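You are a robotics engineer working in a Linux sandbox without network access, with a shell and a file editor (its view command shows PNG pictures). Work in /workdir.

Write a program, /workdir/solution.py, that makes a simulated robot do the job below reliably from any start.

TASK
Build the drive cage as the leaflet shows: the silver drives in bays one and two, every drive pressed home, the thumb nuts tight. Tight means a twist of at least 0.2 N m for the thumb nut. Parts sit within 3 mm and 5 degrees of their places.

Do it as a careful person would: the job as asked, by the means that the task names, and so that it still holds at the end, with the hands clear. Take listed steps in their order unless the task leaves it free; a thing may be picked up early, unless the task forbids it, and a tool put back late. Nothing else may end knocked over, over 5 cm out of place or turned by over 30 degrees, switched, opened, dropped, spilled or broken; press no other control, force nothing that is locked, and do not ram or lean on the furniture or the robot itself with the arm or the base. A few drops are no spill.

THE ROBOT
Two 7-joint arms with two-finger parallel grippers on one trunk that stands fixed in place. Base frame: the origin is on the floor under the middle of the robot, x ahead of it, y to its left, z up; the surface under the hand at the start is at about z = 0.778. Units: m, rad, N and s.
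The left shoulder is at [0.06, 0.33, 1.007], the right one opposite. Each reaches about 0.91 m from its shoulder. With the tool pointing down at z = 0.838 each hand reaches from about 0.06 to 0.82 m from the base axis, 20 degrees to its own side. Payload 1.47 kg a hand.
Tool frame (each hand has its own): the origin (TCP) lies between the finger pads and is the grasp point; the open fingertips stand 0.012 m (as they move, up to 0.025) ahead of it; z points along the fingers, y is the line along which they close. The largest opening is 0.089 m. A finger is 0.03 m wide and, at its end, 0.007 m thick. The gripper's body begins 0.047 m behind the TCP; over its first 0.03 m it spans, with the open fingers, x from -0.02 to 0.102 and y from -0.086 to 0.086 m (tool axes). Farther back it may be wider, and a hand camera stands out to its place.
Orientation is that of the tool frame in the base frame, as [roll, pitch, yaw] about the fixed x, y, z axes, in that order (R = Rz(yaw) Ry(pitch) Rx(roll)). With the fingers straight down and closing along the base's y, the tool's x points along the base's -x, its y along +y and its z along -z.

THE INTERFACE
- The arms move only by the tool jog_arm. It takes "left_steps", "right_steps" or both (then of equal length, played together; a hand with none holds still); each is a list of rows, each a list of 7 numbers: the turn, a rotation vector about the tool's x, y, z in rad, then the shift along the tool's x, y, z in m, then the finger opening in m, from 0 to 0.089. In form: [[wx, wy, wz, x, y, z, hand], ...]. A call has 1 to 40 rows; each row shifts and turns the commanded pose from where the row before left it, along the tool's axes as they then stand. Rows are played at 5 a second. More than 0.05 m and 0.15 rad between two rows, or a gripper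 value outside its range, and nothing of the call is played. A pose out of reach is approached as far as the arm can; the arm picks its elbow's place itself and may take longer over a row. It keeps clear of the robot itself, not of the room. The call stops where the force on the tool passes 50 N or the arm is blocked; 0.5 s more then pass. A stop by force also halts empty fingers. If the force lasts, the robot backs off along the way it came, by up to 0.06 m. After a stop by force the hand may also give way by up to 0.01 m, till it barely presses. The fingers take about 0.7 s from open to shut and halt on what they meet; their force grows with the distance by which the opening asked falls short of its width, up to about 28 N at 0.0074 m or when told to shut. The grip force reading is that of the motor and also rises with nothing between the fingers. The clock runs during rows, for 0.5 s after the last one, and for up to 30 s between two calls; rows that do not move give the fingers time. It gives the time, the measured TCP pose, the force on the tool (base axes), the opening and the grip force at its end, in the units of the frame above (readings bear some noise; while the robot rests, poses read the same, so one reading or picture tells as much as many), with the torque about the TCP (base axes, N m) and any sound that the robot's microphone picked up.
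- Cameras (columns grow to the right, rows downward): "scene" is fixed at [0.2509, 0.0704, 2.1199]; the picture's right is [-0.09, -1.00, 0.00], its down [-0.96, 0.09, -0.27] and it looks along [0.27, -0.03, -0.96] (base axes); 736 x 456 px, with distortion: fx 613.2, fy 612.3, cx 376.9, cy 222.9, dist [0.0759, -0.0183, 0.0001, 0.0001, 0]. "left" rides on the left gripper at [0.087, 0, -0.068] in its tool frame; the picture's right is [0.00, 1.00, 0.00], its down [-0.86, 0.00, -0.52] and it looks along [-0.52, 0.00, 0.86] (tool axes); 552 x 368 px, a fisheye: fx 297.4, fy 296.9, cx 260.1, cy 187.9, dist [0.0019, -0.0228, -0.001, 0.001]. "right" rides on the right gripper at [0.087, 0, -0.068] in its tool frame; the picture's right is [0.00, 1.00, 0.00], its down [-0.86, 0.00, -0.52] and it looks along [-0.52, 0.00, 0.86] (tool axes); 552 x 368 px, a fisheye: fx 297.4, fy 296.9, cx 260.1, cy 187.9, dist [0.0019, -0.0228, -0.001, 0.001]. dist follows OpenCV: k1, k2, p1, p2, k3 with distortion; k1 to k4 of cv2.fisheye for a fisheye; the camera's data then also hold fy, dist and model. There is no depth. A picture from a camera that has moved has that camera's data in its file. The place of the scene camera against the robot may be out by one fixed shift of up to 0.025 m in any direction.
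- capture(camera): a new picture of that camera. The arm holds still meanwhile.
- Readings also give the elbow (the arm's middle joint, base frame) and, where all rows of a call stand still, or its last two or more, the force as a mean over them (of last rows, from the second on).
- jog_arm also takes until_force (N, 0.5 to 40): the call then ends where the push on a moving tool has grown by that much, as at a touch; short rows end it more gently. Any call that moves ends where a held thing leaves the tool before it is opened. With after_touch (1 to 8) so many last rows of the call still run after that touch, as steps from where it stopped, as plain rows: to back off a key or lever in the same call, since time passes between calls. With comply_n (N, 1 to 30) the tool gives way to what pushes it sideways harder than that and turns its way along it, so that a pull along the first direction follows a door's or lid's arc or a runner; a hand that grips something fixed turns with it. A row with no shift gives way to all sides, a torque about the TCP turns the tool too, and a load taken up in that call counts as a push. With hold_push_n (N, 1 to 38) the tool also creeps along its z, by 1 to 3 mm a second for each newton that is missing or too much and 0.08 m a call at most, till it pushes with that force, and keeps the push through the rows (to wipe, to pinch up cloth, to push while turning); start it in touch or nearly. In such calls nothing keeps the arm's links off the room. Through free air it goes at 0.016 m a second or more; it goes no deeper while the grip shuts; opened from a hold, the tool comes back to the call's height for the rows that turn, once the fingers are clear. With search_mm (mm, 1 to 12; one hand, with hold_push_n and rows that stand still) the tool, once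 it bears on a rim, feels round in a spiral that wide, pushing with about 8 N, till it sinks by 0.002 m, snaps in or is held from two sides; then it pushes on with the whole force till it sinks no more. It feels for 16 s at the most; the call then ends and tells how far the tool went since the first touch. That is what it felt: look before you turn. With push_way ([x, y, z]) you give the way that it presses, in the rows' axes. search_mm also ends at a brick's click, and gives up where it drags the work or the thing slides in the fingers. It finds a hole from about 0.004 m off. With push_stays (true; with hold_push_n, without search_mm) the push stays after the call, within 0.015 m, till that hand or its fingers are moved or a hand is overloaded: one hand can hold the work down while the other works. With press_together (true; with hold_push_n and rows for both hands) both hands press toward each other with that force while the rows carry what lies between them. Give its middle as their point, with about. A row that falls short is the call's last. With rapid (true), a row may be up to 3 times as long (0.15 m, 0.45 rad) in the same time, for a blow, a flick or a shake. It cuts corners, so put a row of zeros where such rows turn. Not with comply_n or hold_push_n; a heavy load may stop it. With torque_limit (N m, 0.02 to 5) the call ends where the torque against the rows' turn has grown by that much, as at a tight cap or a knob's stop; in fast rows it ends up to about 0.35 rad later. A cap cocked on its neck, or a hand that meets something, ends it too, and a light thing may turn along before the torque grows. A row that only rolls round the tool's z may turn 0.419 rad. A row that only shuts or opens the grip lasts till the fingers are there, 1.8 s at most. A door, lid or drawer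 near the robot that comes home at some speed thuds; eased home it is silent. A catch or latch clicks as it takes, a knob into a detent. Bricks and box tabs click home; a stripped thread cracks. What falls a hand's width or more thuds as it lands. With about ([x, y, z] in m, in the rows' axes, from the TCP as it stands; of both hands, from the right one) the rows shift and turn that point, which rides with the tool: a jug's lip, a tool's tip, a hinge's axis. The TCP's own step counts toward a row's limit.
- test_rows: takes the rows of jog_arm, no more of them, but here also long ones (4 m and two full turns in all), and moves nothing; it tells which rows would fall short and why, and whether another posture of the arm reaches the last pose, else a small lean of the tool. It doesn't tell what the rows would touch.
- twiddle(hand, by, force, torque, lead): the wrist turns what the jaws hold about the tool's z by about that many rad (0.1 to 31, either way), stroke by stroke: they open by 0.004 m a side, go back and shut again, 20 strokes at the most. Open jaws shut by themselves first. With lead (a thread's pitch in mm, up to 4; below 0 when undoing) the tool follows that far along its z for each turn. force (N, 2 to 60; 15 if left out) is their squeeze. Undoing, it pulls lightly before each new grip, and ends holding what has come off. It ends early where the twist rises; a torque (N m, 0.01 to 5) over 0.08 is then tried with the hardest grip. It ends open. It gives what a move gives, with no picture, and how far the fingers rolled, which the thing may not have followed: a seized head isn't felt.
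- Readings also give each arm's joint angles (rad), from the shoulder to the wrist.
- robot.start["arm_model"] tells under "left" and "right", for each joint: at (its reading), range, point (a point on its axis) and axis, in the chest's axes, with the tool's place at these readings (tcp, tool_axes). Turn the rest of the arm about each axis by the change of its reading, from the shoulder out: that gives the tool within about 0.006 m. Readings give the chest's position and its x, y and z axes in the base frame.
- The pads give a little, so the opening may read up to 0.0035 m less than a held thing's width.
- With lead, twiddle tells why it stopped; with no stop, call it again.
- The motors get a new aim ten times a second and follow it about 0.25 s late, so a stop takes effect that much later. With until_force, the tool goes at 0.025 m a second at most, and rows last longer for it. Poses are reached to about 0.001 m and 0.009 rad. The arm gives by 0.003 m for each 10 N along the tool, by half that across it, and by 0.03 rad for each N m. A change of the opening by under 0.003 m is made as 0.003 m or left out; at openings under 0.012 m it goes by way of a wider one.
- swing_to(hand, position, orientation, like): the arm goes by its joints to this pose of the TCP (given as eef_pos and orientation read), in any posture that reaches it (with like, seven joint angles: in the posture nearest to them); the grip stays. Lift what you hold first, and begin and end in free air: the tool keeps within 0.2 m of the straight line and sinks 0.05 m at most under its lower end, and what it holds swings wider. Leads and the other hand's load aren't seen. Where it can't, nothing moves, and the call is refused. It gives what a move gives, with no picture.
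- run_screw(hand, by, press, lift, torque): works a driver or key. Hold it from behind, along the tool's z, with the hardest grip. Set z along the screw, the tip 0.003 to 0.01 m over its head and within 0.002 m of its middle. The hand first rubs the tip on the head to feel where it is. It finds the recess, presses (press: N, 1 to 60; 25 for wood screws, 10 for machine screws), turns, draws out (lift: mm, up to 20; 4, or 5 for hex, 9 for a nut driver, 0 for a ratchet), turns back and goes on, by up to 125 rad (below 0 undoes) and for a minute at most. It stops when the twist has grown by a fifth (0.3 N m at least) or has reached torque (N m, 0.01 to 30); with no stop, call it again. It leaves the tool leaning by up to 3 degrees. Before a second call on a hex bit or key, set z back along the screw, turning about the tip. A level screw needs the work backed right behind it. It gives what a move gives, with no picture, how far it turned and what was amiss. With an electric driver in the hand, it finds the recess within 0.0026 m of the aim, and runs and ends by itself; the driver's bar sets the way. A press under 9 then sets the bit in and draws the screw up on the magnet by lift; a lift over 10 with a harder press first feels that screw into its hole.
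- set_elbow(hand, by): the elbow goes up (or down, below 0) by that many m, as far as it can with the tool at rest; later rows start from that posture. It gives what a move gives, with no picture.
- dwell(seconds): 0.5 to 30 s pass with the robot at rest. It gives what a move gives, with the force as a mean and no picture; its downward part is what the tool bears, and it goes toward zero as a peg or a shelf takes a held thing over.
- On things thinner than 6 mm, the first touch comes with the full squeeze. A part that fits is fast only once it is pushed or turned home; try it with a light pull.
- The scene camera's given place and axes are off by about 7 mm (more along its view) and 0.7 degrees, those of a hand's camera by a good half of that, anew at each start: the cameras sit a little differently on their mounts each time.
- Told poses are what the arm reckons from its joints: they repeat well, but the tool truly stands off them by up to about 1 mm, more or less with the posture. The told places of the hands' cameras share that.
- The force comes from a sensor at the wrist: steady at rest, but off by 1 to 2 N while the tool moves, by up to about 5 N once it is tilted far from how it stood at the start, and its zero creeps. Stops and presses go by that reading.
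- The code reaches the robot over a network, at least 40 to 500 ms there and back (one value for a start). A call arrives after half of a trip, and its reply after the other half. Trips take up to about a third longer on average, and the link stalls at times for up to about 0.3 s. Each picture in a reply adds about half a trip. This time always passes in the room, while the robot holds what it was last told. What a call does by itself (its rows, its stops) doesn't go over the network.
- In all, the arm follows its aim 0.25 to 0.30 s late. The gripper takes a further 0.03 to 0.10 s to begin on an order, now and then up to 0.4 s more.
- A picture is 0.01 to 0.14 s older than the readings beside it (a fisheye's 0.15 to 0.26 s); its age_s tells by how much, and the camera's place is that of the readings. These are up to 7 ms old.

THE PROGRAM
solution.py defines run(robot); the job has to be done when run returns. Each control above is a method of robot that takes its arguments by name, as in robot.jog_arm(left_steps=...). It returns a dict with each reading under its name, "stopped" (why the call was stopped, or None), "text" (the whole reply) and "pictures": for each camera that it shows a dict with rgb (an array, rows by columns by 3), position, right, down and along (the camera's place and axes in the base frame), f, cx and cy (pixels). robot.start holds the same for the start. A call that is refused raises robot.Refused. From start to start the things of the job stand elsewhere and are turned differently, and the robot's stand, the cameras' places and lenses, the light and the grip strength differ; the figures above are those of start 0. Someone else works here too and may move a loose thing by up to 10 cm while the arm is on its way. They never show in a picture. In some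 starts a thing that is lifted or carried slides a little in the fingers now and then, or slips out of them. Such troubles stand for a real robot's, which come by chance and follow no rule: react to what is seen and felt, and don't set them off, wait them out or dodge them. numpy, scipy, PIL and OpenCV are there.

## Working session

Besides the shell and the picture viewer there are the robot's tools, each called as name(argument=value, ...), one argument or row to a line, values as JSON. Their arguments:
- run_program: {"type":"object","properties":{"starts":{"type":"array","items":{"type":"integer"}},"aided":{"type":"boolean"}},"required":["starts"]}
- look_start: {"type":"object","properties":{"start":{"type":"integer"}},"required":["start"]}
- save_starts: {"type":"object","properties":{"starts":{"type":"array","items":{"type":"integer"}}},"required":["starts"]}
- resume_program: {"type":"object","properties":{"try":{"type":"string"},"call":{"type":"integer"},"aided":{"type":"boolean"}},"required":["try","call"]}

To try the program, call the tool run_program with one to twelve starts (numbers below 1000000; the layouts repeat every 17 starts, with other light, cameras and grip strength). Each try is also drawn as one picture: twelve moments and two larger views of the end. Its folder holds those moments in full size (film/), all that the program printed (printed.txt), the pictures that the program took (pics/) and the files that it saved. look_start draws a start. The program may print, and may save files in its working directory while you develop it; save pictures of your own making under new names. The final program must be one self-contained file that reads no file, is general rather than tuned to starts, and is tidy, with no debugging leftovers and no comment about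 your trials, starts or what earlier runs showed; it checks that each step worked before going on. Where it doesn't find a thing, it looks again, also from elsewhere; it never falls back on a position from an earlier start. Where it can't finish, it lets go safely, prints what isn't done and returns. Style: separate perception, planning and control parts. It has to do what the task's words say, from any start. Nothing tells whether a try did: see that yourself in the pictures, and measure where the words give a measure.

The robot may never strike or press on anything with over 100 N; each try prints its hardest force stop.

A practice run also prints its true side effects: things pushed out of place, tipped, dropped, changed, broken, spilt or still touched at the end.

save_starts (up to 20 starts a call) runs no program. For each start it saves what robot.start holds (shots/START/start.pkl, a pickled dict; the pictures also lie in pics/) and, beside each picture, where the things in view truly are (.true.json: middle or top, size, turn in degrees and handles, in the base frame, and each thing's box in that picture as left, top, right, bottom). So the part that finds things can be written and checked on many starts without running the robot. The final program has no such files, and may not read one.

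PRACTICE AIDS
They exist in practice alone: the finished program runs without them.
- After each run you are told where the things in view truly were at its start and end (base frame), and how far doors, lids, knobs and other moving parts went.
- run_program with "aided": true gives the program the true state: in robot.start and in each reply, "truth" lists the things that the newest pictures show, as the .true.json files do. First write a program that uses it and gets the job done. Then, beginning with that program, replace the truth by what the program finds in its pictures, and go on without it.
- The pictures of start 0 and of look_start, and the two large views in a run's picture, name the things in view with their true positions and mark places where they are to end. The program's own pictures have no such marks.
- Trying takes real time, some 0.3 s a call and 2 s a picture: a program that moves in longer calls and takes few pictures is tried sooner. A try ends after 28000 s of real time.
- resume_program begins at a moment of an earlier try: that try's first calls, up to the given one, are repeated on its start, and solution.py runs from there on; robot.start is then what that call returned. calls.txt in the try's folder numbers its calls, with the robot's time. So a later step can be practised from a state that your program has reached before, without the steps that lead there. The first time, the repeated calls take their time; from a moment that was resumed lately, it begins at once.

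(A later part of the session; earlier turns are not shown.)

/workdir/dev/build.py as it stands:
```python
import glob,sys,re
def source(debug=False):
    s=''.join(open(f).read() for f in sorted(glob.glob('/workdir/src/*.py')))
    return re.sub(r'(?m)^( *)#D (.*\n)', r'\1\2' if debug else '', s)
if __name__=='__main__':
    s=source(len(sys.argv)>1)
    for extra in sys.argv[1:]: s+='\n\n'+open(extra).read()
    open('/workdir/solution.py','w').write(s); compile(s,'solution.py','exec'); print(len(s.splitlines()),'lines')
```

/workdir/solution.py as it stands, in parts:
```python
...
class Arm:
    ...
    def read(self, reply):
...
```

run_program(
  starts=[412,413,414,415,416,417,418,419,420,421],
)

```text
start 412: the program ran to its end; ended at 2980 s after 1221 calls; force stops 0; side effects: none; picture: runs/050_start412/film.png
truly, at the start (base frame, m): cage floor middle [0.506, 0.079, 0.843], turned 6.0 degrees; backplane middle [0.66, 0.049, 0.793], turned -79.0 degrees; grooved wall middle [0.604, -0.145, 0.837], turned -90.0 degrees; grooved wall middle [0.656, -0.145, 0.837], turned 90.0 degrees; divider middle [0.49, 0.385, 0.822], turned -90.0 degrees; divider middle [0.49, 0.349, 0.822], turned -90.0 degrees; divider middle [0.49, 0.313, 0.822], turned -90.0 degrees; divider middle [0.49, 0.277, 0.822], turned -90.0 degrees; divider middle [0.49, 0.241, 0.822], turned -90.0 degrees; divider middle [0.49, 0.205, 0.822], turned -90.0 degrees; cage cover middle [0.504, -0.192, 0.792], turned -81.0 degrees; flash drive middle [0.615, 0.249, 0.832], turned -90.0 degrees; flash drive middle [0.615, 0.387, 0.832], turned -90.0 degrees; disk drive middle [0.615, 0.203, 0.832], turned -90.0 degrees; disk drive middle [0.615, 0.295, 0.832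], turned -90.0 degrees; disk drive middle [0.615, 0.341, 0.832], turned -90.0 degrees
truly, at the end (base frame, m): cage floor middle [0.361, 0.016, 0.843], turned -90.0 degrees; backplane middle [0.361, 0.017, 0.793], turned -91.0 degrees; grooved wall middle [0.403, 0.016, 0.839], turned 90.0 degrees; grooved wall middle [0.318, 0.017, 0.839], turned -91.0 degrees; divider middle [0.361, -0.033, 0.838], turned -90.0 degrees; divider middle [0.361, 0.067, 0.838], turned 90.0 degrees; cage cover middle [0.36, 0.017, 0.908], turned -90.0 degrees; flash drive middle [0.361, 0.057, 0.843], turned -90.0 degrees; flash drive middle [0.361, 0.037, 0.843], turned -90.0 degrees; disk drive middle [0.361, 0.017, 0.843], turned -91.0 degrees; disk drive middle [0.361, -0.003, 0.843], turned -91.0 degrees; disk drive middle [0.36, -0.023, 0.843], turned -90.0 degrees; thumb nut middle [0.319, 0.083, 0.904], turned 144.0 degrees; thumb nut middle [0.403, 0.082, 0.904], turned -24.0 degrees; thumb nut middle [0.318, -0.049, 0.904], turned 160.0 degrees; thumb nut middle [0.402, -0.05, 0.904], turned 87.0 degrees
Trying again: the backplane was let fall as a test.
Trying again: the wall was let fall as a test.
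Trying again: the divider was let fall as a test.
Trying again: the divider was let fall as a test.
Trying again: the black drive was let fall as a test.
Trying again: the nut is not where it was.
The cage is built, with its drives pressed home and its nuts tight.

start 413: the program ran to its end; ended at 2181 s after 928 calls; force stops 0; side effects: none; picture: runs/050_start413/film.png
truly, at the start (base frame, m): cage floor middle [0.446, 0.1, 0.843], turned 171.0 degrees; backplane middle [0.712, 0.097, 0.793], turned -95.0 degrees; grooved wall middle [0.654, -0.095, 0.837], turned -90.0 degrees; grooved wall middle [0.706, -0.095, 0.837], turned 90.0 degrees; divider middle [0.54, 0.435, 0.822], turned -90.0 degrees; divider middle [0.54, 0.399, 0.822], turned -90.0 degrees; divider middle [0.54, 0.363, 0.822], turned -90.0 degrees; divider middle [0.54, 0.327, 0.822], turned -90.0 degrees; divider middle [0.54, 0.291, 0.822], turned -90.0 degrees; divider middle [0.54, 0.255, 0.822], turned -90.0 degrees; cage cover middle [0.472, -0.083, 0.792], turned -98.0 degrees; flash drive middle [0.665, 0.299, 0.832], turned -90.0 degrees; flash drive middle [0.665, 0.437, 0.832], turned -90.0 degrees; disk drive middle [0.665, 0.253, 0.832], turned -90.0 degrees; disk drive middle [0.665, 0.345, 0.832], turned -90.0 degrees; disk drive middle [0.665, 0.391, 0.832], turned -90.0 degrees
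truly, at the end (base frame, m): cage floor middle [0.366, 0.132, 0.843], turned -87.0 degrees; backplane middle [0.366, 0.132, 0.793], turned -87.0 degrees; grooved wall middle [0.409, 0.133, 0.839], turned 93.0 degrees; grooved wall middle [0.323, 0.129, 0.839], turned -87.0 degrees; divider middle [0.368, 0.081, 0.838], turned -87.0 degrees; cage cover middle [0.367, 0.131, 0.908], turned -87.0 degrees; flash drive middle [0.364, 0.172, 0.843], turned -87.0 degrees; flash drive middle [0.365, 0.152, 0.843], turned -88.0 degrees; disk drive middle [0.366, 0.132, 0.843], turned -87.0 degrees; disk drive middle [0.367, 0.112, 0.843], turned -87.0 degrees; disk drive middle [0.368, 0.092, 0.843], turned -87.0 degrees; thumb nut middle [0.327, 0.064, 0.904], turned 95.0 degrees; thumb nut middle [0.321, 0.196, 0.904], turned 129.0 degrees; thumb nut middle [0.411, 0.068, 0.904], turned 97.0 degrees; thumb nut middle [0.405, 0.2, 0.904], turned 141.0 degrees
Trying again: the wall was let fall as a test.
Trying again: the silver drive slipped out of the left hand.
The cage is built, with its drives pressed home and its nuts tight.

start 414: the program ran to its end; ended at 2834 s after 1090 calls; force stops 0; side effects: none; picture: runs/050_start414/film.png
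truly, at the start (base frame, m): cage floor middle [0.39, 0.059, 0.843], turned 96.0 degrees; backplane middle [0.655, 0.06, 0.793], turned -90.0 degrees; grooved wall middle [0.604, -0.145, 0.837], turned -90.0 degrees; grooved wall middle [0.656, -0.145, 0.837], turned 90.0 degrees; divider middle [0.49, 0.385, 0.822], turned -90.0 degrees; divider middle [0.49, 0.349, 0.822], turned -90.0 degrees; divider middle [0.49, 0.313, 0.822], turned -90.0 degrees; divider middle [0.49, 0.277, 0.822], turned -90.0 degrees; divider middle [0.49, 0.241, 0.822], turned -90.0 degrees; divider middle [0.49, 0.205, 0.822], turned -90.0 degrees; cage cover middle [0.426, -0.132, 0.792], turned -2.0 degrees; flash drive middle [0.615, 0.249, 0.832], turned -90.0 degrees; flash drive middle [0.615, 0.387, 0.832], turned -90.0 degrees; disk drive middle [0.615, 0.203, 0.832], turned -90.0 degrees; disk drive middle [0.615, 0.295, 0.832], turned -90.0 degrees; disk drive middle [0.615, 0.341, 0.832], turned -90.0 degrees
truly, at the end (base frame, m): cage floor middle [0.419, 0.047, 0.843], turned -90.0 degrees; backplane middle [0.419, 0.047, 0.793], turned -90.0 degrees; grooved wall middle [0.461, 0.048, 0.839], turned 90.0 degrees; grooved wall middle [0.376, 0.048, 0.839], turned -90.0 degrees; divider middle [0.419, -0.003, 0.838], turned -90.0 degrees; divider middle [0.418, 0.098, 0.838], turned -90.0 degrees; cage cover middle [0.419, 0.048, 0.908], turned 90.0 degrees; flash drive middle [0.419, 0.087, 0.843], turned -90.0 degrees; flash drive middle [0.419, 0.067, 0.843], turned -90.0 degrees; disk drive middle [0.419, 0.047, 0.843], turned -90.0 degrees; disk drive middle [0.419, 0.027, 0.843], turned -90.0 degrees; disk drive middle [0.419, 0.007, 0.843], turned -90.0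 degrees; thumb nut middle [0.461, -0.019, 0.904], turned 109.0 degrees; thumb nut middle [0.377, 0.113, 0.904], turned 19.0 degrees; thumb nut middle [0.461, 0.113, 0.904], turned -159.0 degrees; thumb nut middle [0.377, -0.019, 0.904], turned 151.0 degrees
Trying again: the wall slipped out of the right hand.
Trying again: the nut was let fall as a test.
Trying again: the nut slipped out of the right hand.
Trying again: the nut slipped out of the right hand.
Trying again: the nut slipped out of the right hand.
The cage is built, with its drives pressed home and its nuts tight.

start 415: the program ran to its end; ended at 3474 s after 1355 calls; force stops 0; side effects: none; picture: runs/050_start415/film.png
truly, at the start (base frame, m): cage floor middle [0.469, 0.056, 0.843], turned 4.0 degrees; backplane middle [0.652, 0.024, 0.793], turned -85.0 degrees; grooved wall middle [0.604, -0.195, 0.837], turned -90.0 degrees; grooved wall middle [0.656, -0.195, 0.837], turned 90.0 degrees; divider middle [0.49, 0.335, 0.822], turned -90.0 degrees; divider middle [0.49, 0.299, 0.822], turned -90.0 degrees; divider middle [0.49, 0.263, 0.822], turned -90.0 degrees; divider middle [0.49, 0.227, 0.822], turned -90.0 degrees; divider middle [0.49, 0.191, 0.822], turned -90.0 degrees; divider middle [0.49, 0.155, 0.822], turned -90.0 degrees; cage cover middle [0.353, -0.216, 0.792], turned 133.0 degrees; flash drive middle [0.615, 0.199, 0.832], turned -90.0 degrees; flash drive middle [0.615, 0.337, 0.832], turned -90.0 degrees; disk drive middle [0.615, 0.153, 0.832], turned -90.0 degrees; disk drive middle [0.615, 0.245, 0.832], turned -90.0 degrees; disk drive middle [0.615, 0.291, 0.832], turned -90.0 degrees
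truly, at the end (base frame, m): cage floor middle [0.333, 0.18, 0.843], turned -91.0 degrees; backplane middle [0.333, 0.179, 0.793], turned -91.0 degrees; grooved wall middle [0.376, 0.178, 0.839], turned 89.0 degrees; grooved wall middle [0.291, 0.18, 0.839], turned -91.0 degrees; divider middle [0.333, 0.129, 0.838], turned -91.0 degrees; cage cover middle [0.334, 0.179, 0.908], turned 89.0 degrees; flash drive middle [0.334, 0.219, 0.843], turned -91.0 degrees; flash drive middle [0.334, 0.199, 0.843], turned -91.0 degrees; disk drive middle [0.333, 0.179, 0.843], turned -91.0 degrees; disk drive middle [0.333, 0.159, 0.843], turned -91.0 degrees; disk drive middle [0.333, 0.139, 0.843], turned -91.0 degrees; thumb nut middle [0.292, 0.246, 0.904], turned -118.0 degrees; thumb nut middle [0.374, 0.113, 0.904], turned -178.0 degrees; thumb nut middle [0.376, 0.245, 0.904], turned 104.0 degrees; thumb nut middle [0.29, 0.114, 0.904], turned -54.0 degrees
Trying again: the backplane was let fall as a test.
Trying again: the wall was let fall as a test.
Trying again: the wall was let fall as a test.
Trying again: the silver drive was let fall as a test.
Trying again: the black drive was let fall as a test.
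Trying again: the cover was let fall as a test.
Trying again: the nut slipped out of the right hand.
Trying again: the nut had to be put down.
Trying again: the nut had to be put down.
The cage is built, with its drives pressed home and its nuts tight.

start 416: the program ran to its end; ended at 3050 s after 1164 calls; force stops 0; side effects: none; picture: runs/050_start416/film.png
truly, at the start (base frame, m): cage floor middle [0.488, 0.025, 0.843], turned -71.0 degrees; backplane middle [0.655, 0.003, 0.793], turned -92.0 degrees; grooved wall middle [0.604, -0.195, 0.837], turned -90.0 degrees; grooved wall middle [0.656, -0.195, 0.837], turned 90.0 degrees; divider middle [0.49, 0.335, 0.822], turned -90.0 degrees; divider middle [0.49, 0.299, 0.822], turned -90.0 degrees; divider middle [0.49, 0.263, 0.822], turned -90.0 degrees; divider middle [0.49, 0.227, 0.822], turned -90.0 degrees; divider middle [0.49, 0.191, 0.822], turned -90.0 degrees; divider middle [0.49, 0.155, 0.822], turned -90.0 degrees; cage cover middle [0.346, -0.159, 0.792], turned 8.0 degrees; flash drive middle [0.615, 0.199, 0.832], turned -90.0 degrees; flash drive middle [0.615, 0.337, 0.832], turned -90.0 degrees; disk drive middle [0.615, 0.153, 0.832], turned -90.0 degrees; disk drive middle [0.615, 0.245, 0.832], turned -90.0 degrees; disk drive middle [0.615, 0.291, 0.832], turned -90.0 degrees
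truly, at the end (base frame, m): cage floor middle [0.332, 0.031, 0.843], turned -89.0 degrees; backplane middle [0.332, 0.03, 0.793], turned -89.0 degrees; grooved wall middle [0.375, 0.031, 0.839], turned 91.0 degrees; grooved wall middle [0.289, 0.03, 0.839], turned -89.0 degrees; divider middle [0.333, -0.02, 0.838], turned -89.0 degrees; divider middle [0.332, 0.08, 0.838], turned -89.0 degrees; cage cover middle [0.332, 0.031, 0.908], turned 91.0 degrees; flash drive middle [0.332, 0.07, 0.843], turned -89.0 degrees; flash drive middle [0.332, 0.05, 0.843], turned -89.0 degrees; disk drive middle [0.332, 0.03, 0.843], turned -88.0 degrees; disk drive middle [0.333, 0.01, 0.843], turned -89.0 degrees; disk drive middle [0.333, -0.01, 0.843], turned -89.0 degrees; thumb nut middle [0.375, -0.035, 0.904], turned -114.0 degrees; thumb nut middle [0.289, 0.096, 0.904], turned 75.0 degrees; thumb nut middle [0.291, -0.036, 0.904], turned -81.0 degrees; thumb nut middle [0.373, 0.097, 0.904], turned -22.0 degrees
Trying again: the wall was let fall as a test.
Trying again: the divider was let fall as a test.
Trying again: the divider had to be put down.
Trying again: the nut was let fall as a test.
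Trying again: the nut had to be put down.
Trying again: the nut had to be put down.
The cage is built, with its drives pressed home and its nuts tight.

start 417: the program ran to its end; ended at 2744 s after 1035 calls; force stops 0; side effects: none; picture: runs/050_start417/film.png
truly, at the start (base frame, m): cage floor middle [0.523, 0.045, 0.843], turned 170.0 degrees; backplane middle [0.662, 0.045, 0.793], turned -88.0 degrees; grooved wall middle [0.604, -0.145, 0.837], turned -90.0 degrees; grooved wall middle [0.656, -0.145, 0.837], turned 90.0 degrees; divider middle [0.49, 0.385, 0.822], turned -90.0 degrees; divider middle [0.49, 0.349, 0.822], turned -90.0 degrees; divider middle [0.49, 0.313, 0.822], turned -90.0 degrees; divider middle [0.49, 0.277, 0.822], turned -90.0 degrees; divider middle [0.49, 0.241, 0.822], turned -90.0 degrees; divider middle [0.49, 0.205, 0.822], turned -90.0 degrees; cage cover middle [0.438, -0.196, 0.792], turned 78.0 degrees; flash drive middle [0.615, 0.249, 0.832], turned -90.0 degrees; flash drive middle [0.615, 0.387, 0.832], turned -90.0 degrees; disk drive middle [0.615, 0.203, 0.832], turned -90.0 degrees; disk drive middle [0.615, 0.295, 0.832], turned -90.0 degrees; disk drive middle [0.615, 0.341, 0.832], turned -90.0 degrees
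truly, at the end (base frame, m): cage floor middle [0.46, 0.029, 0.843], turned -92.0 degrees; backplane middle [0.46, 0.028, 0.793], turned -92.0 degrees; grooved wall middle [0.503, 0.028, 0.839], turned 88.0 degrees; grooved wall middle [0.417, 0.03, 0.839], turned -92.0 degrees; divider middle [0.458, -0.021, 0.838], turned -92.0 degrees; divider middle [0.462, 0.079, 0.838], turned -92.0 degrees; cage cover middle [0.461, 0.029, 0.908], turned 88.0 degrees; flash drive middle [0.462, 0.068, 0.843], turned -92.0 degrees; flash drive middle [0.461, 0.048, 0.843], turned -92.0 degrees; disk drive middle [0.46, 0.028, 0.843], turned -92.0 degrees; disk drive middle [0.46, 0.008, 0.843], turned -91.0 degrees; disk drive middle [0.459, -0.012, 0.843], turned -91.0 degrees; thumb nut middle [0.416, -0.036, 0.904], turned -30.0 degrees; thumb nut middle [0.42, 0.096, 0.904], turned 6.0 degrees; thumb nut middle [0.5, -0.039, 0.904], turned 123.0 degrees; thumb nut middle [0.504, 0.093, 0.904], turned -93.0 degrees
Trying again: the wall was let fall as a test.
Trying again: the wall had to be put down.
Trying again: the black drive was let fall as a test.
Trying again: the black drive lies otherwise than was thought.
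Trying again: the black drive lies otherwise than was thought.
Trying again: the cover was let fall as a test.
The cage is built, with its drives pressed home and its nuts tight.

start 418: the program ran to its end; ended at 3948 s after 1527 calls; force stops 0; side effects: none; picture: runs/050_start418/film.png
truly, at the start (base frame, m): cage floor middle [0.518, 0.011, 0.843], turned 14.0 degrees; backplane middle [0.705, 0.01, 0.793], turned -90.0 degrees; grooved wall middle [0.654, -0.195, 0.837], turned -90.0 degrees; grooved wall middle [0.706, -0.195, 0.837], turned 90.0 degrees; divider middle [0.54, 0.335, 0.822], turned -90.0 degrees; divider middle [0.54, 0.299, 0.822], turned -90.0 degrees; divider middle [0.54, 0.263, 0.822], turned -90.0 degrees; divider middle [0.54, 0.227, 0.822], turned -90.0 degrees; divider middle [0.54, 0.191, 0.822], turned -90.0 degrees; divider middle [0.54, 0.155, 0.822], turned -90.0 degrees; cage cover middle [0.531, -0.244, 0.792], turned -86.0 degrees; flash drive middle [0.665, 0.199, 0.832], turned -90.0 degrees; flash drive middle [0.665, 0.337, 0.832], turned -90.0 degrees; disk drive middle [0.665, 0.153, 0.832], turned -90.0 degrees; disk drive middle [0.665, 0.245, 0.832], turned -90.0 degrees; disk drive middle [0.665, 0.291, 0.832], turned -90.0 degrees
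truly, at the end (base frame, m): cage floor middle [0.36, 0.031, 0.843], turned -90.0 degrees; backplane middle [0.361, 0.03, 0.793], turned -90.0 degrees; grooved wall middle [0.403, 0.03, 0.839], turned 90.0 degrees; grooved wall middle [0.318, 0.031, 0.839], turned -90.0 degrees; divider middle [0.361, -0.02, 0.838], turned -90.0 degrees; divider middle [0.361, 0.08, 0.838], turned -90.0 degrees; cage cover middle [0.36, 0.03, 0.908], turned -90.0 degrees; flash drive middle [0.361, 0.07, 0.843], turned -90.0 degrees; flash drive middle [0.361, 0.05, 0.843], turned -90.0 degrees; disk drive middle [0.361, 0.03, 0.843], turned -90.0 degrees; disk drive middle [0.361, 0.01, 0.843], turned -90.0 degrees; disk drive middle [0.36, -0.01, 0.843], turned -90.0 degrees; thumb nut middle [0.402, -0.036, 0.904], turned -120.0 degrees; thumb nut middle [0.403, 0.096, 0.904], turned 118.0 degrees; thumb nut middle [0.319, 0.097, 0.904], turned -105.0 degrees; thumb nut middle [0.318, -0.035, 0.904], turned 151.0 degrees
Trying again: the wall was let fall as a test.
Trying again: the wall was let fall as a test.
Trying again: the divider slipped out of the left hand.
Trying again: the divider had to be put down.
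Trying again: the silver drive was let fall as a test.
Trying again: the silver drive was let fall as a test.
Trying again: the black drive was let fall as a test.
Trying again: the black drive is not where it was.
Trying again: the black drive is not where it was.
Trying again: the black drive had to be put down.
Trying again: the black drive was let fall as a test.
Trying again: the black drive slipped out of the left hand.
Trying again: the nut was let fall as a test.
The cage is built, with its drives pressed home and its nuts tight.

start 419: the program ran to its end; ended at 2402 s after 1030 calls; force stops 0; side effects: none; picture: runs/050_start419/film.png
truly, at the start (base frame, m): cage floor middle [0.394, -0.065, 0.843], turned 177.0 degrees; backplane middle [0.656, -0.028, 0.793], turned -74.0 degrees; grooved wall middle [0.604, -0.245, 0.837], turned -90.0 degrees; grooved wall middle [0.656, -0.245, 0.837], turned 90.0 degrees; divider middle [0.49, 0.285, 0.822], turned -90.0 degrees; divider middle [0.49, 0.249, 0.822], turned -90.0 degrees; divider middle [0.49, 0.213, 0.822], turned -90.0 degrees; divider middle [0.49, 0.177, 0.822], turned -90.0 degrees; divider middle [0.49, 0.141, 0.822], turned -90.0 degrees; divider middle [0.49, 0.105, 0.822], turned -90.0 degrees; cage cover middle [0.447, -0.269, 0.792], turned 10.0 degrees; flash drive middle [0.615, 0.149, 0.832], turned -90.0 degrees; flash drive middle [0.615, 0.287, 0.832], turned -90.0 degrees; disk drive middle [0.615, 0.103, 0.832], turned -90.0 degrees; disk drive middle [0.615, 0.195, 0.832], turned -90.0 degrees; disk drive middle [0.615, 0.241, 0.832], turned -90.0 degrees
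truly, at the end (base frame, m): cage floor middle [0.331, 0.0, 0.843], turned -90.0 degrees; backplane middle [0.332, 0.0, 0.793], turned -90.0 degrees; grooved wall middle [0.374, 0.001, 0.839], turned 90.0 degrees; grooved wall middle [0.289, 0.001, 0.839], turned -90.0 degrees; divider middle [0.333, -0.049, 0.838], turned -90.0 degrees; divider middle [0.332, 0.051, 0.838], turned -90.0 degrees; cage cover middle [0.332, 0.001, 0.908], turned 90.0 degrees; flash drive middle [0.331, 0.04, 0.843], turned -89.0 degrees; flash drive middle [0.331, 0.02, 0.843], turned -89.0 degrees; disk drive middle [0.332, 0.0, 0.843], turned -89.0 degrees; disk drive middle [0.332, -0.02, 0.843], turned -89.0 degrees; disk drive middle [0.332, -0.04, 0.843], turned -90.0 degrees; thumb nut middle [0.289, 0.066, 0.904], turned -128.0 degrees; thumb nut middle [0.29, -0.066, 0.904], turned -59.0 degrees; thumb nut middle [0.374, -0.065, 0.904], turned 14.0 degrees; thumb nut middle [0.373, 0.067, 0.904], turned -81.0 degrees
Trying again: the wall was let fall as a test.
Trying again: the black drive was let fall as a test.
Trying again: the nut was let fall as a test.
Trying again: the nut is not where it was.
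The cage is built, with its drives pressed home and its nuts tight.

start 420: the program ran to its end; ended at 3265 s after 1179 calls; force stops 0; side effects: none; picture: runs/050_start420/film.png
truly, at the start (base frame, m): cage floor middle [0.481, -0.031, 0.843], turned 91.0 degrees; backplane middle [0.705, -0.04, 0.793], turned -90.0 degrees; grooved wall middle [0.654, -0.245, 0.837], turned -90.0 degrees; grooved wall middle [0.706, -0.245, 0.837], turned 90.0 degrees; divider middle [0.54, 0.285, 0.822], turned -90.0 degrees; divider middle [0.54, 0.249, 0.822], turned -90.0 degrees; divider middle [0.54, 0.213, 0.822], turned -90.0 degrees; divider middle [0.54, 0.177, 0.822], turned -90.0 degrees; divider middle [0.54, 0.141, 0.822], turned -90.0 degrees; divider middle [0.54, 0.105, 0.822], turned -90.0 degrees; cage cover middle [0.473, -0.281, 0.792], turned 137.0 degrees; flash drive middle [0.665, 0.149, 0.832], turned -90.0 degrees; flash drive middle [0.665, 0.287, 0.832], turned -90.0 degrees; disk drive middle [0.665, 0.103, 0.832], turned -90.0 degrees; disk drive middle [0.665, 0.195, 0.832], turned -90.0 degrees; disk drive middle [0.665, 0.241, 0.832], turned -90.0 degrees
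truly, at the end (base frame, m): cage floor middle [0.438, -0.061, 0.843], turned -88.0 degrees; backplane middle [0.439, -0.061, 0.793], turned -88.0 degrees; grooved wall middle [0.481, -0.059, 0.839], turned 92.0 degrees; grooved wall middle [0.396, -0.062, 0.839], turned -88.0 degrees; divider middle [0.439, -0.111, 0.838], turned -89.0 degrees; divider middle [0.438, -0.01, 0.838], turned -88.0 degrees; cage cover middle [0.438, -0.06, 0.908], turned -88.0 degrees; flash drive middle [0.438, -0.021, 0.843], turned -88.0 degrees; flash drive middle [0.438, -0.041, 0.843], turned -89.0 degrees; disk drive middle [0.439, -0.061, 0.843], turned -88.0 degrees; disk drive middle [0.439, -0.081, 0.843], turned -88.0 degrees; disk drive middle [0.44, -0.101, 0.843], turned -89.0 degrees; thumb nut middle [0.482, -0.126, 0.904], turned 60.0 degrees; thumb nut middle [0.398, -0.128, 0.904], turned -116.0 degrees; thumb nut middle [0.479, 0.006, 0.904], turned 154.0 degrees; thumb nut middle [0.395, 0.004, 0.904], turned 85.0 degrees
Trying again: the floor was let fall as a test.
Trying again: the wall was let fall as a test.
Trying again: the wall was let fall as a test.
Trying again: the divider was let fall as a test.
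Trying again: the divider had to be put down.
Trying again: the cover was let fall as a test.
Trying again: the nut was let fall as a test.
The cage is built, with its drives pressed home and its nuts tight.

start 421: the program ran to its end; ended at 2201 s after 876 calls; force stops 0; side effects: none; picture: runs/050_start421/film.png
truly, at the start (base frame, m): cage floor middle [0.375, -0.051, 0.843], turned -60.0 degrees; backplane middle [0.657, 0.013, 0.793], turned -100.0 degrees; grooved wall middle [0.604, -0.195, 0.837], turned -90.0 degrees; grooved wall middle [0.656, -0.195, 0.837], turned 90.0 degrees; divider middle [0.49, 0.335, 0.822], turned -90.0 degrees; divider middle [0.49, 0.299, 0.822], turned -90.0 degrees; divider middle [0.49, 0.263, 0.822], turned -90.0 degrees; divider middle [0.49, 0.227, 0.822], turned -90.0 degrees; divider middle [0.49, 0.191, 0.822], turned -90.0 degrees; divider middle [0.49, 0.155, 0.822], turned -90.0 degrees; cage cover middle [0.538, -0.474, 0.792], turned -73.0 degrees; flash drive middle [0.615, 0.199, 0.832], turned -90.0 degrees; flash drive middle [0.615, 0.337, 0.832], turned -90.0 degrees; disk drive middle [0.615, 0.153, 0.832], turned -90.0 degrees; disk drive middle [0.615, 0.245, 0.832], turned -90.0 degrees; disk drive middle [0.615, 0.291, 0.832], turned -90.0 degrees
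truly, at the end (base frame, m): cage floor middle [0.423, -0.015, 0.843], turned -91.0 degrees; backplane middle [0.424, -0.015, 0.793], turned -91.0 degrees; grooved wall middle [0.466, -0.015, 0.839], turned 89.0 degrees; grooved wall middle [0.381, -0.013, 0.839], turned -91.0 degrees; divider middle [0.422, -0.065, 0.838], turned -91.0 degrees; divider middle [0.425, 0.036, 0.838], turned -91.0 degrees; cage cover middle [0.423, -0.014, 0.908], turned 89.0 degrees; flash drive middle [0.425, 0.025, 0.843], turned -91.0 degrees; flash drive middle [0.424, 0.005, 0.843], turned -92.0 degrees; disk drive middle [0.424, -0.015, 0.843], turned -91.0 degrees; disk drive middle [0.423, -0.035, 0.843], turned -92.0 degrees; disk drive middle [0.423, -0.055, 0.843], turned -91.0 degrees; thumb nut middle [0.383, 0.052, 0.904], turned 175.0 degrees; thumb nut middle [0.467, 0.05, 0.904], turned 110.0 degrees; thumb nut middle [0.38, -0.08, 0.904], turned -51.0 degrees; thumb nut middle [0.464, -0.082, 0.904], turned -66.0 degrees
Trying again: the divider was let fall as a test.
The cage is built, with its drives pressed home and its nuts tight.
```

```bash
cd /workdir && python3 dev/build.py && wc -l solution.py && awk 'length>120' solution.py | head; grep -n '#D' solution.py | head; python3 -c "import ast,sys; ast.parse(open('solution.py').read()); print('ok')"; python3 -m pyflakes solution.py 2>&1 | head; ls src dev; diff -r src /tmp/src_v10 && echo same
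```

```text
2543 lines
2543 solution.py
ok
python3.13: No module named pyflakes
dev:
ba.py
build.py
cam.py
drop.py
dry.py
dry2.py
ed.py
ev.sh
ev2.sh
exlib.py
exp_ik.py
exp_nut.py
fit2.pkl
flat.py
h.py
ikfit.py
last_experiment.py
loc.py
mc.py
mont.py
mount2.pkl
off.py
ortho.py
rec.py
resume.py
scenes.pkl
scenes.py
sl.py
stance.py
sur.py

src:
00_geometry.py
10_models.py
20_perception.py
30_finding.py
40_planning.py
50_choices.py
60_control.py
80_job.py
same
```

```bash
cd /workdir && sed -n 1,420p solution.py
```

```text
"""Builds the five-bay drive cage with two arms and their hand cameras.

Lengths are in mm, with z measured from the table top; poses are 4 x 4 matrices.
The parts of this file: geometry, models, perception, planning, control, the job.
"""
import contextlib
import copy
import functools
import itertools
from collections import Counter

import cv2
import numpy as np
from scipy.spatial.transform import Rotation

TABLE_HEIGHT = 778.0
X, Y, Z = np.eye(3)


class Trouble(Exception):
    """A step could not be done, or did not work."""


class Lost(Trouble):
    """A thing is not where it was thought to be."""

    def __init__(self, thing, how):
        super().__init__(f"the {thing.name} {how}")
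        self.thing = thing


def by_cost(options):
    """The choices in pairs of a cost and a choice, the cheapest first."""
    return [choice for _, choice in sorted(options, key=lambda option: option[0])]


def cheapest(options):
    return next(iter(by_cost(options)), None)


# ----------------------------------------------------------------------------
# Geometry
# ----------------------------------------------------------------------------

def make_pose(rotation=np.eye(3), position=(0, 0, 0)):
    pose = np.eye(4)
    pose[:3, :3], pose[:3, 3] = rotation, position
    return pose


def shift(x=0.0, y=0.0, z=0.0):
    return make_pose(position=(x, y, z))


def rotation_of(vector):
    return cv2.Rodrigues(np.array(vector, float))[0]


def turn(axis, degrees):
    return make_pose(rotation_of(axis * np.radians(degrees)))


def nudge(change):
    """The pose given by three shifts and a rotation vector."""
    return make_pose(rotation_of(change[3:]), change[:3])


def inverse(pose):
    return make_pose(pose[:3, :3].T, -pose[:3, 3] @ pose[:3, :3])


def apply(pose, points):
    return np.asarray(points) @ pose[:3, :3].T + pose[:3, 3]


def unit(vectors):
    return vectors / np.maximum(np.linalg.norm(vectors, axis=-1, keepdims=True), 1e-9)


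def difference(start, end):
    """The shift and rotation vector that lead from one pose to another, in the first one's axes."""
    step = inverse(start) @ end
    return np.r_[step[:3, 3], Rotation.from_matrix(step[:3, :3]).as_rotvec()]


def apart(first, second):
    """How far two poses differ, in mm and degrees."""
    change = difference(first, second)
    return np.linalg.norm(change[:3]), np.degrees(np.linalg.norm(change[3:]))


def is_near(first, second, distance, degrees):
    return bool((np.array(apart(first, second)) < (distance, degrees)).all())


def yaw_of(pose):
    return np.degrees(np.arctan2(pose[1, 0], pose[0, 0]))


def tilt_of(pose):
    return np.degrees(np.arccos(np.clip(pose[2, 2], -1, 1)))


def lean_of(tool):
    """How far the fingers are from pointing straight down."""
    return 180 - tilt_of(tool)


def at_height(pose, height):
    return shift(z=height - pose[2, 3]) @ pose


def raised(pose, height):
    return shift(z=height) @ pose


def drawn_back(pose, distance):
    return pose @ shift(z=-distance)


def spins(step, span=360):
    """Turns about the vertical, so many degrees apart."""
    return [turn(Z, yaw) for yaw in np.arange(0, span, step)]


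def tool_pose(position, heading=0.0):
    """Fingers down, and the camera side toward the heading."""
    return shift(*position) @ turn(Z, heading) @ turn(X, 180)


class Boxes:
    """A set of boxes, each with a pose and three half sizes."""

    CORNERS = np.array(list(itertools.product((-1, 1), repeat=3)))

    def __init__(self, poses=(), halves=()):
        self.poses = np.reshape(poses, (-1, 4, 4))
        self.halves = np.reshape(halves, (-1, 3))

    @staticmethod
    def spanning(*spans):
        """Boxes along the axes, each given as its x, y and z ranges."""
        spans = np.sort(np.array(spans, float), axis=2)
        return Boxes([shift(*middle) for middle in spans.mean(2)], np.diff(spans, axis=2) / 2)

    def __add__(self, other):
        return Boxes(np.r_[self.poses, other.poses], np.r_[self.halves, other.halves])

    def moved(self, poses):
        """The boxes at one pose, or at each of several."""
        poses = np.reshape(poses, (-1, 1, 4, 4))
        return Boxes(poses @ self.poses, np.tile(self.halves, (len(poses), 1)))

    def grown(self, margin):
        return Boxes(self.poses, np.maximum(self.halves + margin, 0.05))

    def corners(self):
        local = self.halves[:, None] * self.CORNERS
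        return local @ self.poses[:, :3, :3].transpose(0, 2, 1) + self.poses[:, None, :3, 3]

    def local(self, points):
        """The points in each box's frame, as boxes by axes by points."""
        return self.poses[:, :3, :3].transpose(0, 2, 1) @ (np.reshape(points, (-1, 3)).T - self.poses[:, :3, 3:])

    def distances(self, points):
        """From each box to each point."""
        return np.linalg.norm(np.maximum(np.abs(self.local(points)) - self.halves[..., None], 0), axis=1)

    def hide(self, eye, points):
        """Which of the points lie behind a box as seen from the eye."""
        start = self.local(eye)
        way = self.local(points) - start
        way[np.abs(way) < 1e-9] = 1e-9
        middle, reach = -start / way, self.halves[..., None] / np.abs(way)
        enter, leave = (middle - reach).max(1), (middle + reach).min(1)
        return ((enter < leave) & (enter > 0) & (enter < 1)).any(0)

    def gap(self, other, enough=40.0):
        """The clearance to other boxes by separating axes; below zero they overlap."""
        theirs, mine = np.nonzero(other.distances(self.poses[:, :3, 3]) < np.linalg.norm(self.halves, axis=1) + enough)
        if not len(mine):
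            return enough
        first = self.poses[mine, :3, :3].transpose(0, 2, 1)
        second = other.poses[theirs, :3, :3].transpose(0, 2, 1)
        crossed = np.cross(first[:, :, None], second[:, None]).reshape(-1, 9, 3)
        axes = np.concatenate([first, second, unit(crossed + 1e-6 * first[:, :1])], axis=1)
        extents = np.concatenate([first * self.halves[mine, :, None],
                                  second * other.halves[theirs, :, None]], axis=1)
        between = other.poses[theirs, :3, 3:] - self.poses[mine, :3, 3:]
        gaps = np.abs(axes @ between)[..., 0] - np.abs(axes @ extents.transpose(0, 2, 1)).sum(2)
        return min(enough, gaps.max(1).min())


# ----------------------------------------------------------------------------
# Models: what the parts, the racks and the gripper measure
# ----------------------------------------------------------------------------

class Shape:
    """Boxes that fill it, boxes that enclose it, and samples along the edges that show in a picture.

    A sample holds a point, its tangent, the normals of the two faces that meet there,
    and a radius if it stands for the outline of a round post.
    """

    def __init__(self, spacing=6.0):
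        self.spacing = spacing
        self.boxes = self.hull = Boxes()
        self.samples = np.zeros((0, 13))

    def solid(self, *spans, rounding=0.0):
        self.hull += Boxes.spanning(spans)
        self.boxes += Boxes.spanning(spans).grown(-rounding * (X + Y))

    def line(self, start, end, face, other_face=None, radius=0.0):
        start, end = np.array(start, float), np.array(end, float)
        count = max(1, round(np.linalg.norm(end - start) / self.spacing))
        points = start + (np.arange(count)[:, None] + 0.5) / count * (end - start)
        rest = np.r_[unit(end - start), face, face if other_face is None else other_face, radius]
        self.samples = np.r_[self.samples, np.c_[points, np.tile(rest, (count, 1))]]

    def block(self, *spans, hidden=(), corner=0.0):
        """A solid box with its edges, but for those along the hidden axes."""
        self.solid(*spans)
        spans = np.sort(np.array(spans, float), axis=1)
        for along, i, j in itertools.product(range(3), (0, 1), (0, 1)):
            first, second = (along + 1) % 3, (along + 2) % 3
            ends = np.zeros((2, 3))
            ends[:, along] = spans[along] + [corner, -corner]
            ends[:, first], ends[:, second] = spans[first, i], spans[second, j]
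            if along not in hidden and ends[1, along] - ends[0, along] > 2.5:
                self.line(*ends, np.eye(3)[first] * (2 * i - 1), np.eye(3)[second] * (2 * j - 1))

    def plate(self, x, y, thickness, corner=0.0):
        self.solid((-x, x), (-y, y), (0, thickness))
        self.mark((0, 0, thickness), x * X, y * Y, Z, corner)
        self.mark((0, 0, 0), x * X, y * Y, -Z, corner)

    def mark(self, centre, across, along, face, corner=0.0):
        """A rectangle on a face, given by its two half sides."""
        for side, run in ((across, along), (along, across)):
            run = run - corner * unit(run)
            for middle in (centre + side, centre - side):
                self.line(middle - run, middle + run, face)

    def hole(self, centre, radius, axis, length):
        for face in (axis, -axis):
            self.ring(centre + face * length / 2, radius, face)

    def ring(self, centre, radius, face, rim=False):
        """A circle on a face: a hole, or with rim the end of a cylinder."""
        across = np.roll(face, 1)
        count = max(8, 4 * round(np.pi * radius / self.spacing))
        for angle in np.arange(count) * 2 * np.pi / count:
            out = across * np.cos(angle) + np.cross(face, across) * np.sin(angle)
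            point, tangent = np.array(centre) + radius * out, np.cross(face, out)
            self.line(point - 0.1 * tangent, point + 0.1 * tangent, face, out if rim else face)

    def post(self, x, y, bottom, top, radius):
        self.solid((x - radius, x + radius), (y - radius, y + radius), (bottom, top), rounding=0.3 * radius)
        for side in (-radius, radius):
            self.line((x, y, bottom + 1), (x, y, top - 1), 0 * Z, radius=side)

    def joined(self, other, pose):
        whole = Shape()
        whole.boxes, whole.hull = self.boxes + other.boxes.moved(pose), self.hull + other.hull.moved(pose)
        samples = other.samples.copy()
        samples[:, :12] = (samples[:, :12].reshape(-1, 3) @ pose[:3, :3].T).reshape(-1, 12)
        samples[:, :3] += pose[:3, 3]
        whole.samples = np.r_[self.samples, samples]
        return whole

    def middle(self):
        corners = self.hull.corners().reshape(-1, 3)
        return (corners.min(0) + corners.max(0)) / 2

    def outline(self, pose, eye):
        """The samples' points and tangents at a pose, and which of them face the eye."""
        eye = apply(inverse(pose), eye)
        points, tangents, face, other_face = (self.samples[:, i:i + 3] for i in (0, 3, 6, 9))
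        radius = self.samples[:, 12:]
        sight = unit(eye - points)
        facing = np.maximum((face * sight).sum(1), (other_face * sight).sum(1)) > 0.12
        facing = (facing | (radius[:, 0] != 0)) & (np.abs((tangents * sight).sum(1)) < 0.96)
        points = points + radius * unit(np.cross(tangents, sight))
        return apply(pose, points), tangents @ pose[:3, :3].T, facing


BAYS = (-40, -20, 0, 20, 40)
GROOVES = (-50, -30, -10, 10, 30, 50)
RODS = tuple(itertools.product((-66, 66), (-42, 42)))
ROD_TOP = 130.0
NUT_TORQUE = 0.28


def floor_shape():
    shape = Shape()
    shape.plate(76, 58, 4.8)
    for x, y in RODS:
        shape.post(x, y, 5, 115, 2.15)
        shape.post(x, y, 115, ROD_TOP, 2.5)
    for x, y in itertools.product((-52, 52), (-22, 22)):
        shape.ring((x, y, 9.6), 4.5, Z, rim=True)
    for x in (-52, 52):
        shape.post(x, 22, 10, 16, 1.5)
    return shape


def backplane_shape():
    shape = Shape()
    shape.plate(58, 29, 1.3)
    for x in BAYS:
        shape.mark((x, -8.5, 2.2), 4.1 * X, 19 * Y, Z)
        shape.mark((x, 20.5, 4.2), 3.5 * X, 4.5 * Y, Z)
        shape.solid((x - 1.5, x + 1.5), (-24, 8), (1.3, 10))
    for x in (-52, 52):
        shape.hole((x, 22, 0.65), 1.85, Z, 1.3)
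    return shape


def wall_shape():
    shape = Shape()
    shape.block((-59.5, 59.5), (-1, 3.8), (0, 110), hidden=(2,))
    for x in (-66, 66):
        shape.block((x - 6.3, x + 6.3), (-6.4, 6.4), (0, 110))
        shape.hole((x, 0, 55), 2.8, Z, 110)
    for x, z, (y, face) in itertools.product(BAYS, (30, 58, 86), ((-1, -Y), (3.8, Y))):
        shape.mark((x, y, z), 3.6 * X, 10 * Z, face, corner=2.5)
    ribs = [((x - 15, x + 15), (3.8, 6.4), (14, 94)) for x in (-40, 0, 40)]
    shape.hull += Boxes.spanning(*ribs, ((-59.5, 59.5), (3.8, 6.4), (0, 14)))
    return shape


def divider_shape():
    shape = Shape(5.0)
    shape.block((-1.5, 1.5), (-38, 38), (0, 80))
    for y, z in itertools.product((-20, 0, 20), (17, 40)):
        shape.hole((0, y, z), 5.5, X, 3)
    return shape


def drive_shape():
    shape = Shape(5.0)
    shape.block((-7.4, 7.4), (-35, 35), (0, 100))
    shape.mark((0, -14, 100), 5 * X, 15.2 * Y, Z)
    shape.mark((7.4, 0, 53), 28 * Y, 38 * Z, X)
    return shape


def wall_markings():
    """Finer lines that tell which way round a wall is: its ribs, and the ends of its slots."""
    shape = Shape()
    for x, side in itertools.product(GROOVES, (-2, 2)):
        shape.line((x + side, 6.4, 18), (x + side, 6.4, 90), Y)
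    shape.spacing = 1.5
    for x, z, (y, face) in itertools.product(BAYS, (20, 40, 48, 68, 76, 96), ((-1, -Y), (3.8, Y))):
        shape.line((x - 1.5, y, z), (x + 1.5, y, z), face)
    return shape


def drive_markings():
    """The same for a drive: its bar code, and the print on its top."""
    shape = Shape(2.0)
    for y in range(-18, 19, 4):
        shape.line((7.4, y, 23), (7.4, y, 31), X)
    for x in (-2.8, 2.8):
        shape.line((x, -26, 100), (x, -2, 100), Z)
    return shape


def cover_shape():
    shape = Shape()
    shape.plate(76, 52, 3, corner=5)
    shape.block((-34.3, 34.3), (-5.8, 5.8), (18, 27.3))
    for x in (-30.2, 30.2):
        shape.block((x - 4.1, x + 4.1), (-5.8, 5.8), (3, 18), hidden=(0, 1))
    for x, y in RODS:
        shape.hole((x, y, 1.5), 2.75, Z, 3)
    for x, y, (z, face) in itertools.product(BAYS, (-24, 24), ((0, -Z), (3, Z))):
        shape.mark((x, y, z), 3.75 * X, 9.5 * Y, face, corner=3)
    return shape


def nut_shape():
    shape = Shape()
    shape.post(0, 0, 4, 14, 12.6)
    shape.solid((-5.5, 5.5), (-5.5, 5.5), (0, 4), rounding=1.5)
    shape.ring((0, 0, 14), 12.6, Z, rim=True)
    shape.ring((0, 0, 4), 12.6, -Z, rim=True)
    shape.ring((0, 0, 0), 5.5, -Z, rim=True)
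    shape.hole((0, 0, 7), 2.6, Z, 14)
    return shape


def rack_shape(length, width, height):
    shape = Shape(8.0)
    shape.block((-length / 2, length / 2), (-width / 2, width / 2), (0, height))
    return shape


def stand_shape():
    """The block under the backplane, which hides it: room is left all round for where it may be."""
    shape = Shape()
    shape.hull = Boxes.spanning(((-48, 48), (-26, 26), (0, 10)))
    return shape


def leaflet_shape():
    board = Shape(12.0)
    board.block((-210, 210), (0, 3), (0, 297))
    return Shape().joined(board, turn(X, -30))


def fingertip(opening):
    """How far the fingertips stand ahead of the tool's origin."""
    return np.sqrt(54 ** 2 - (opening / 2 - 9) ** 2) - 29


def finger_shape(opening):
    """The edges of the open finger pads that stand out against the table."""
    shape, tip = Shape(2.5), fingertip(opening)
```

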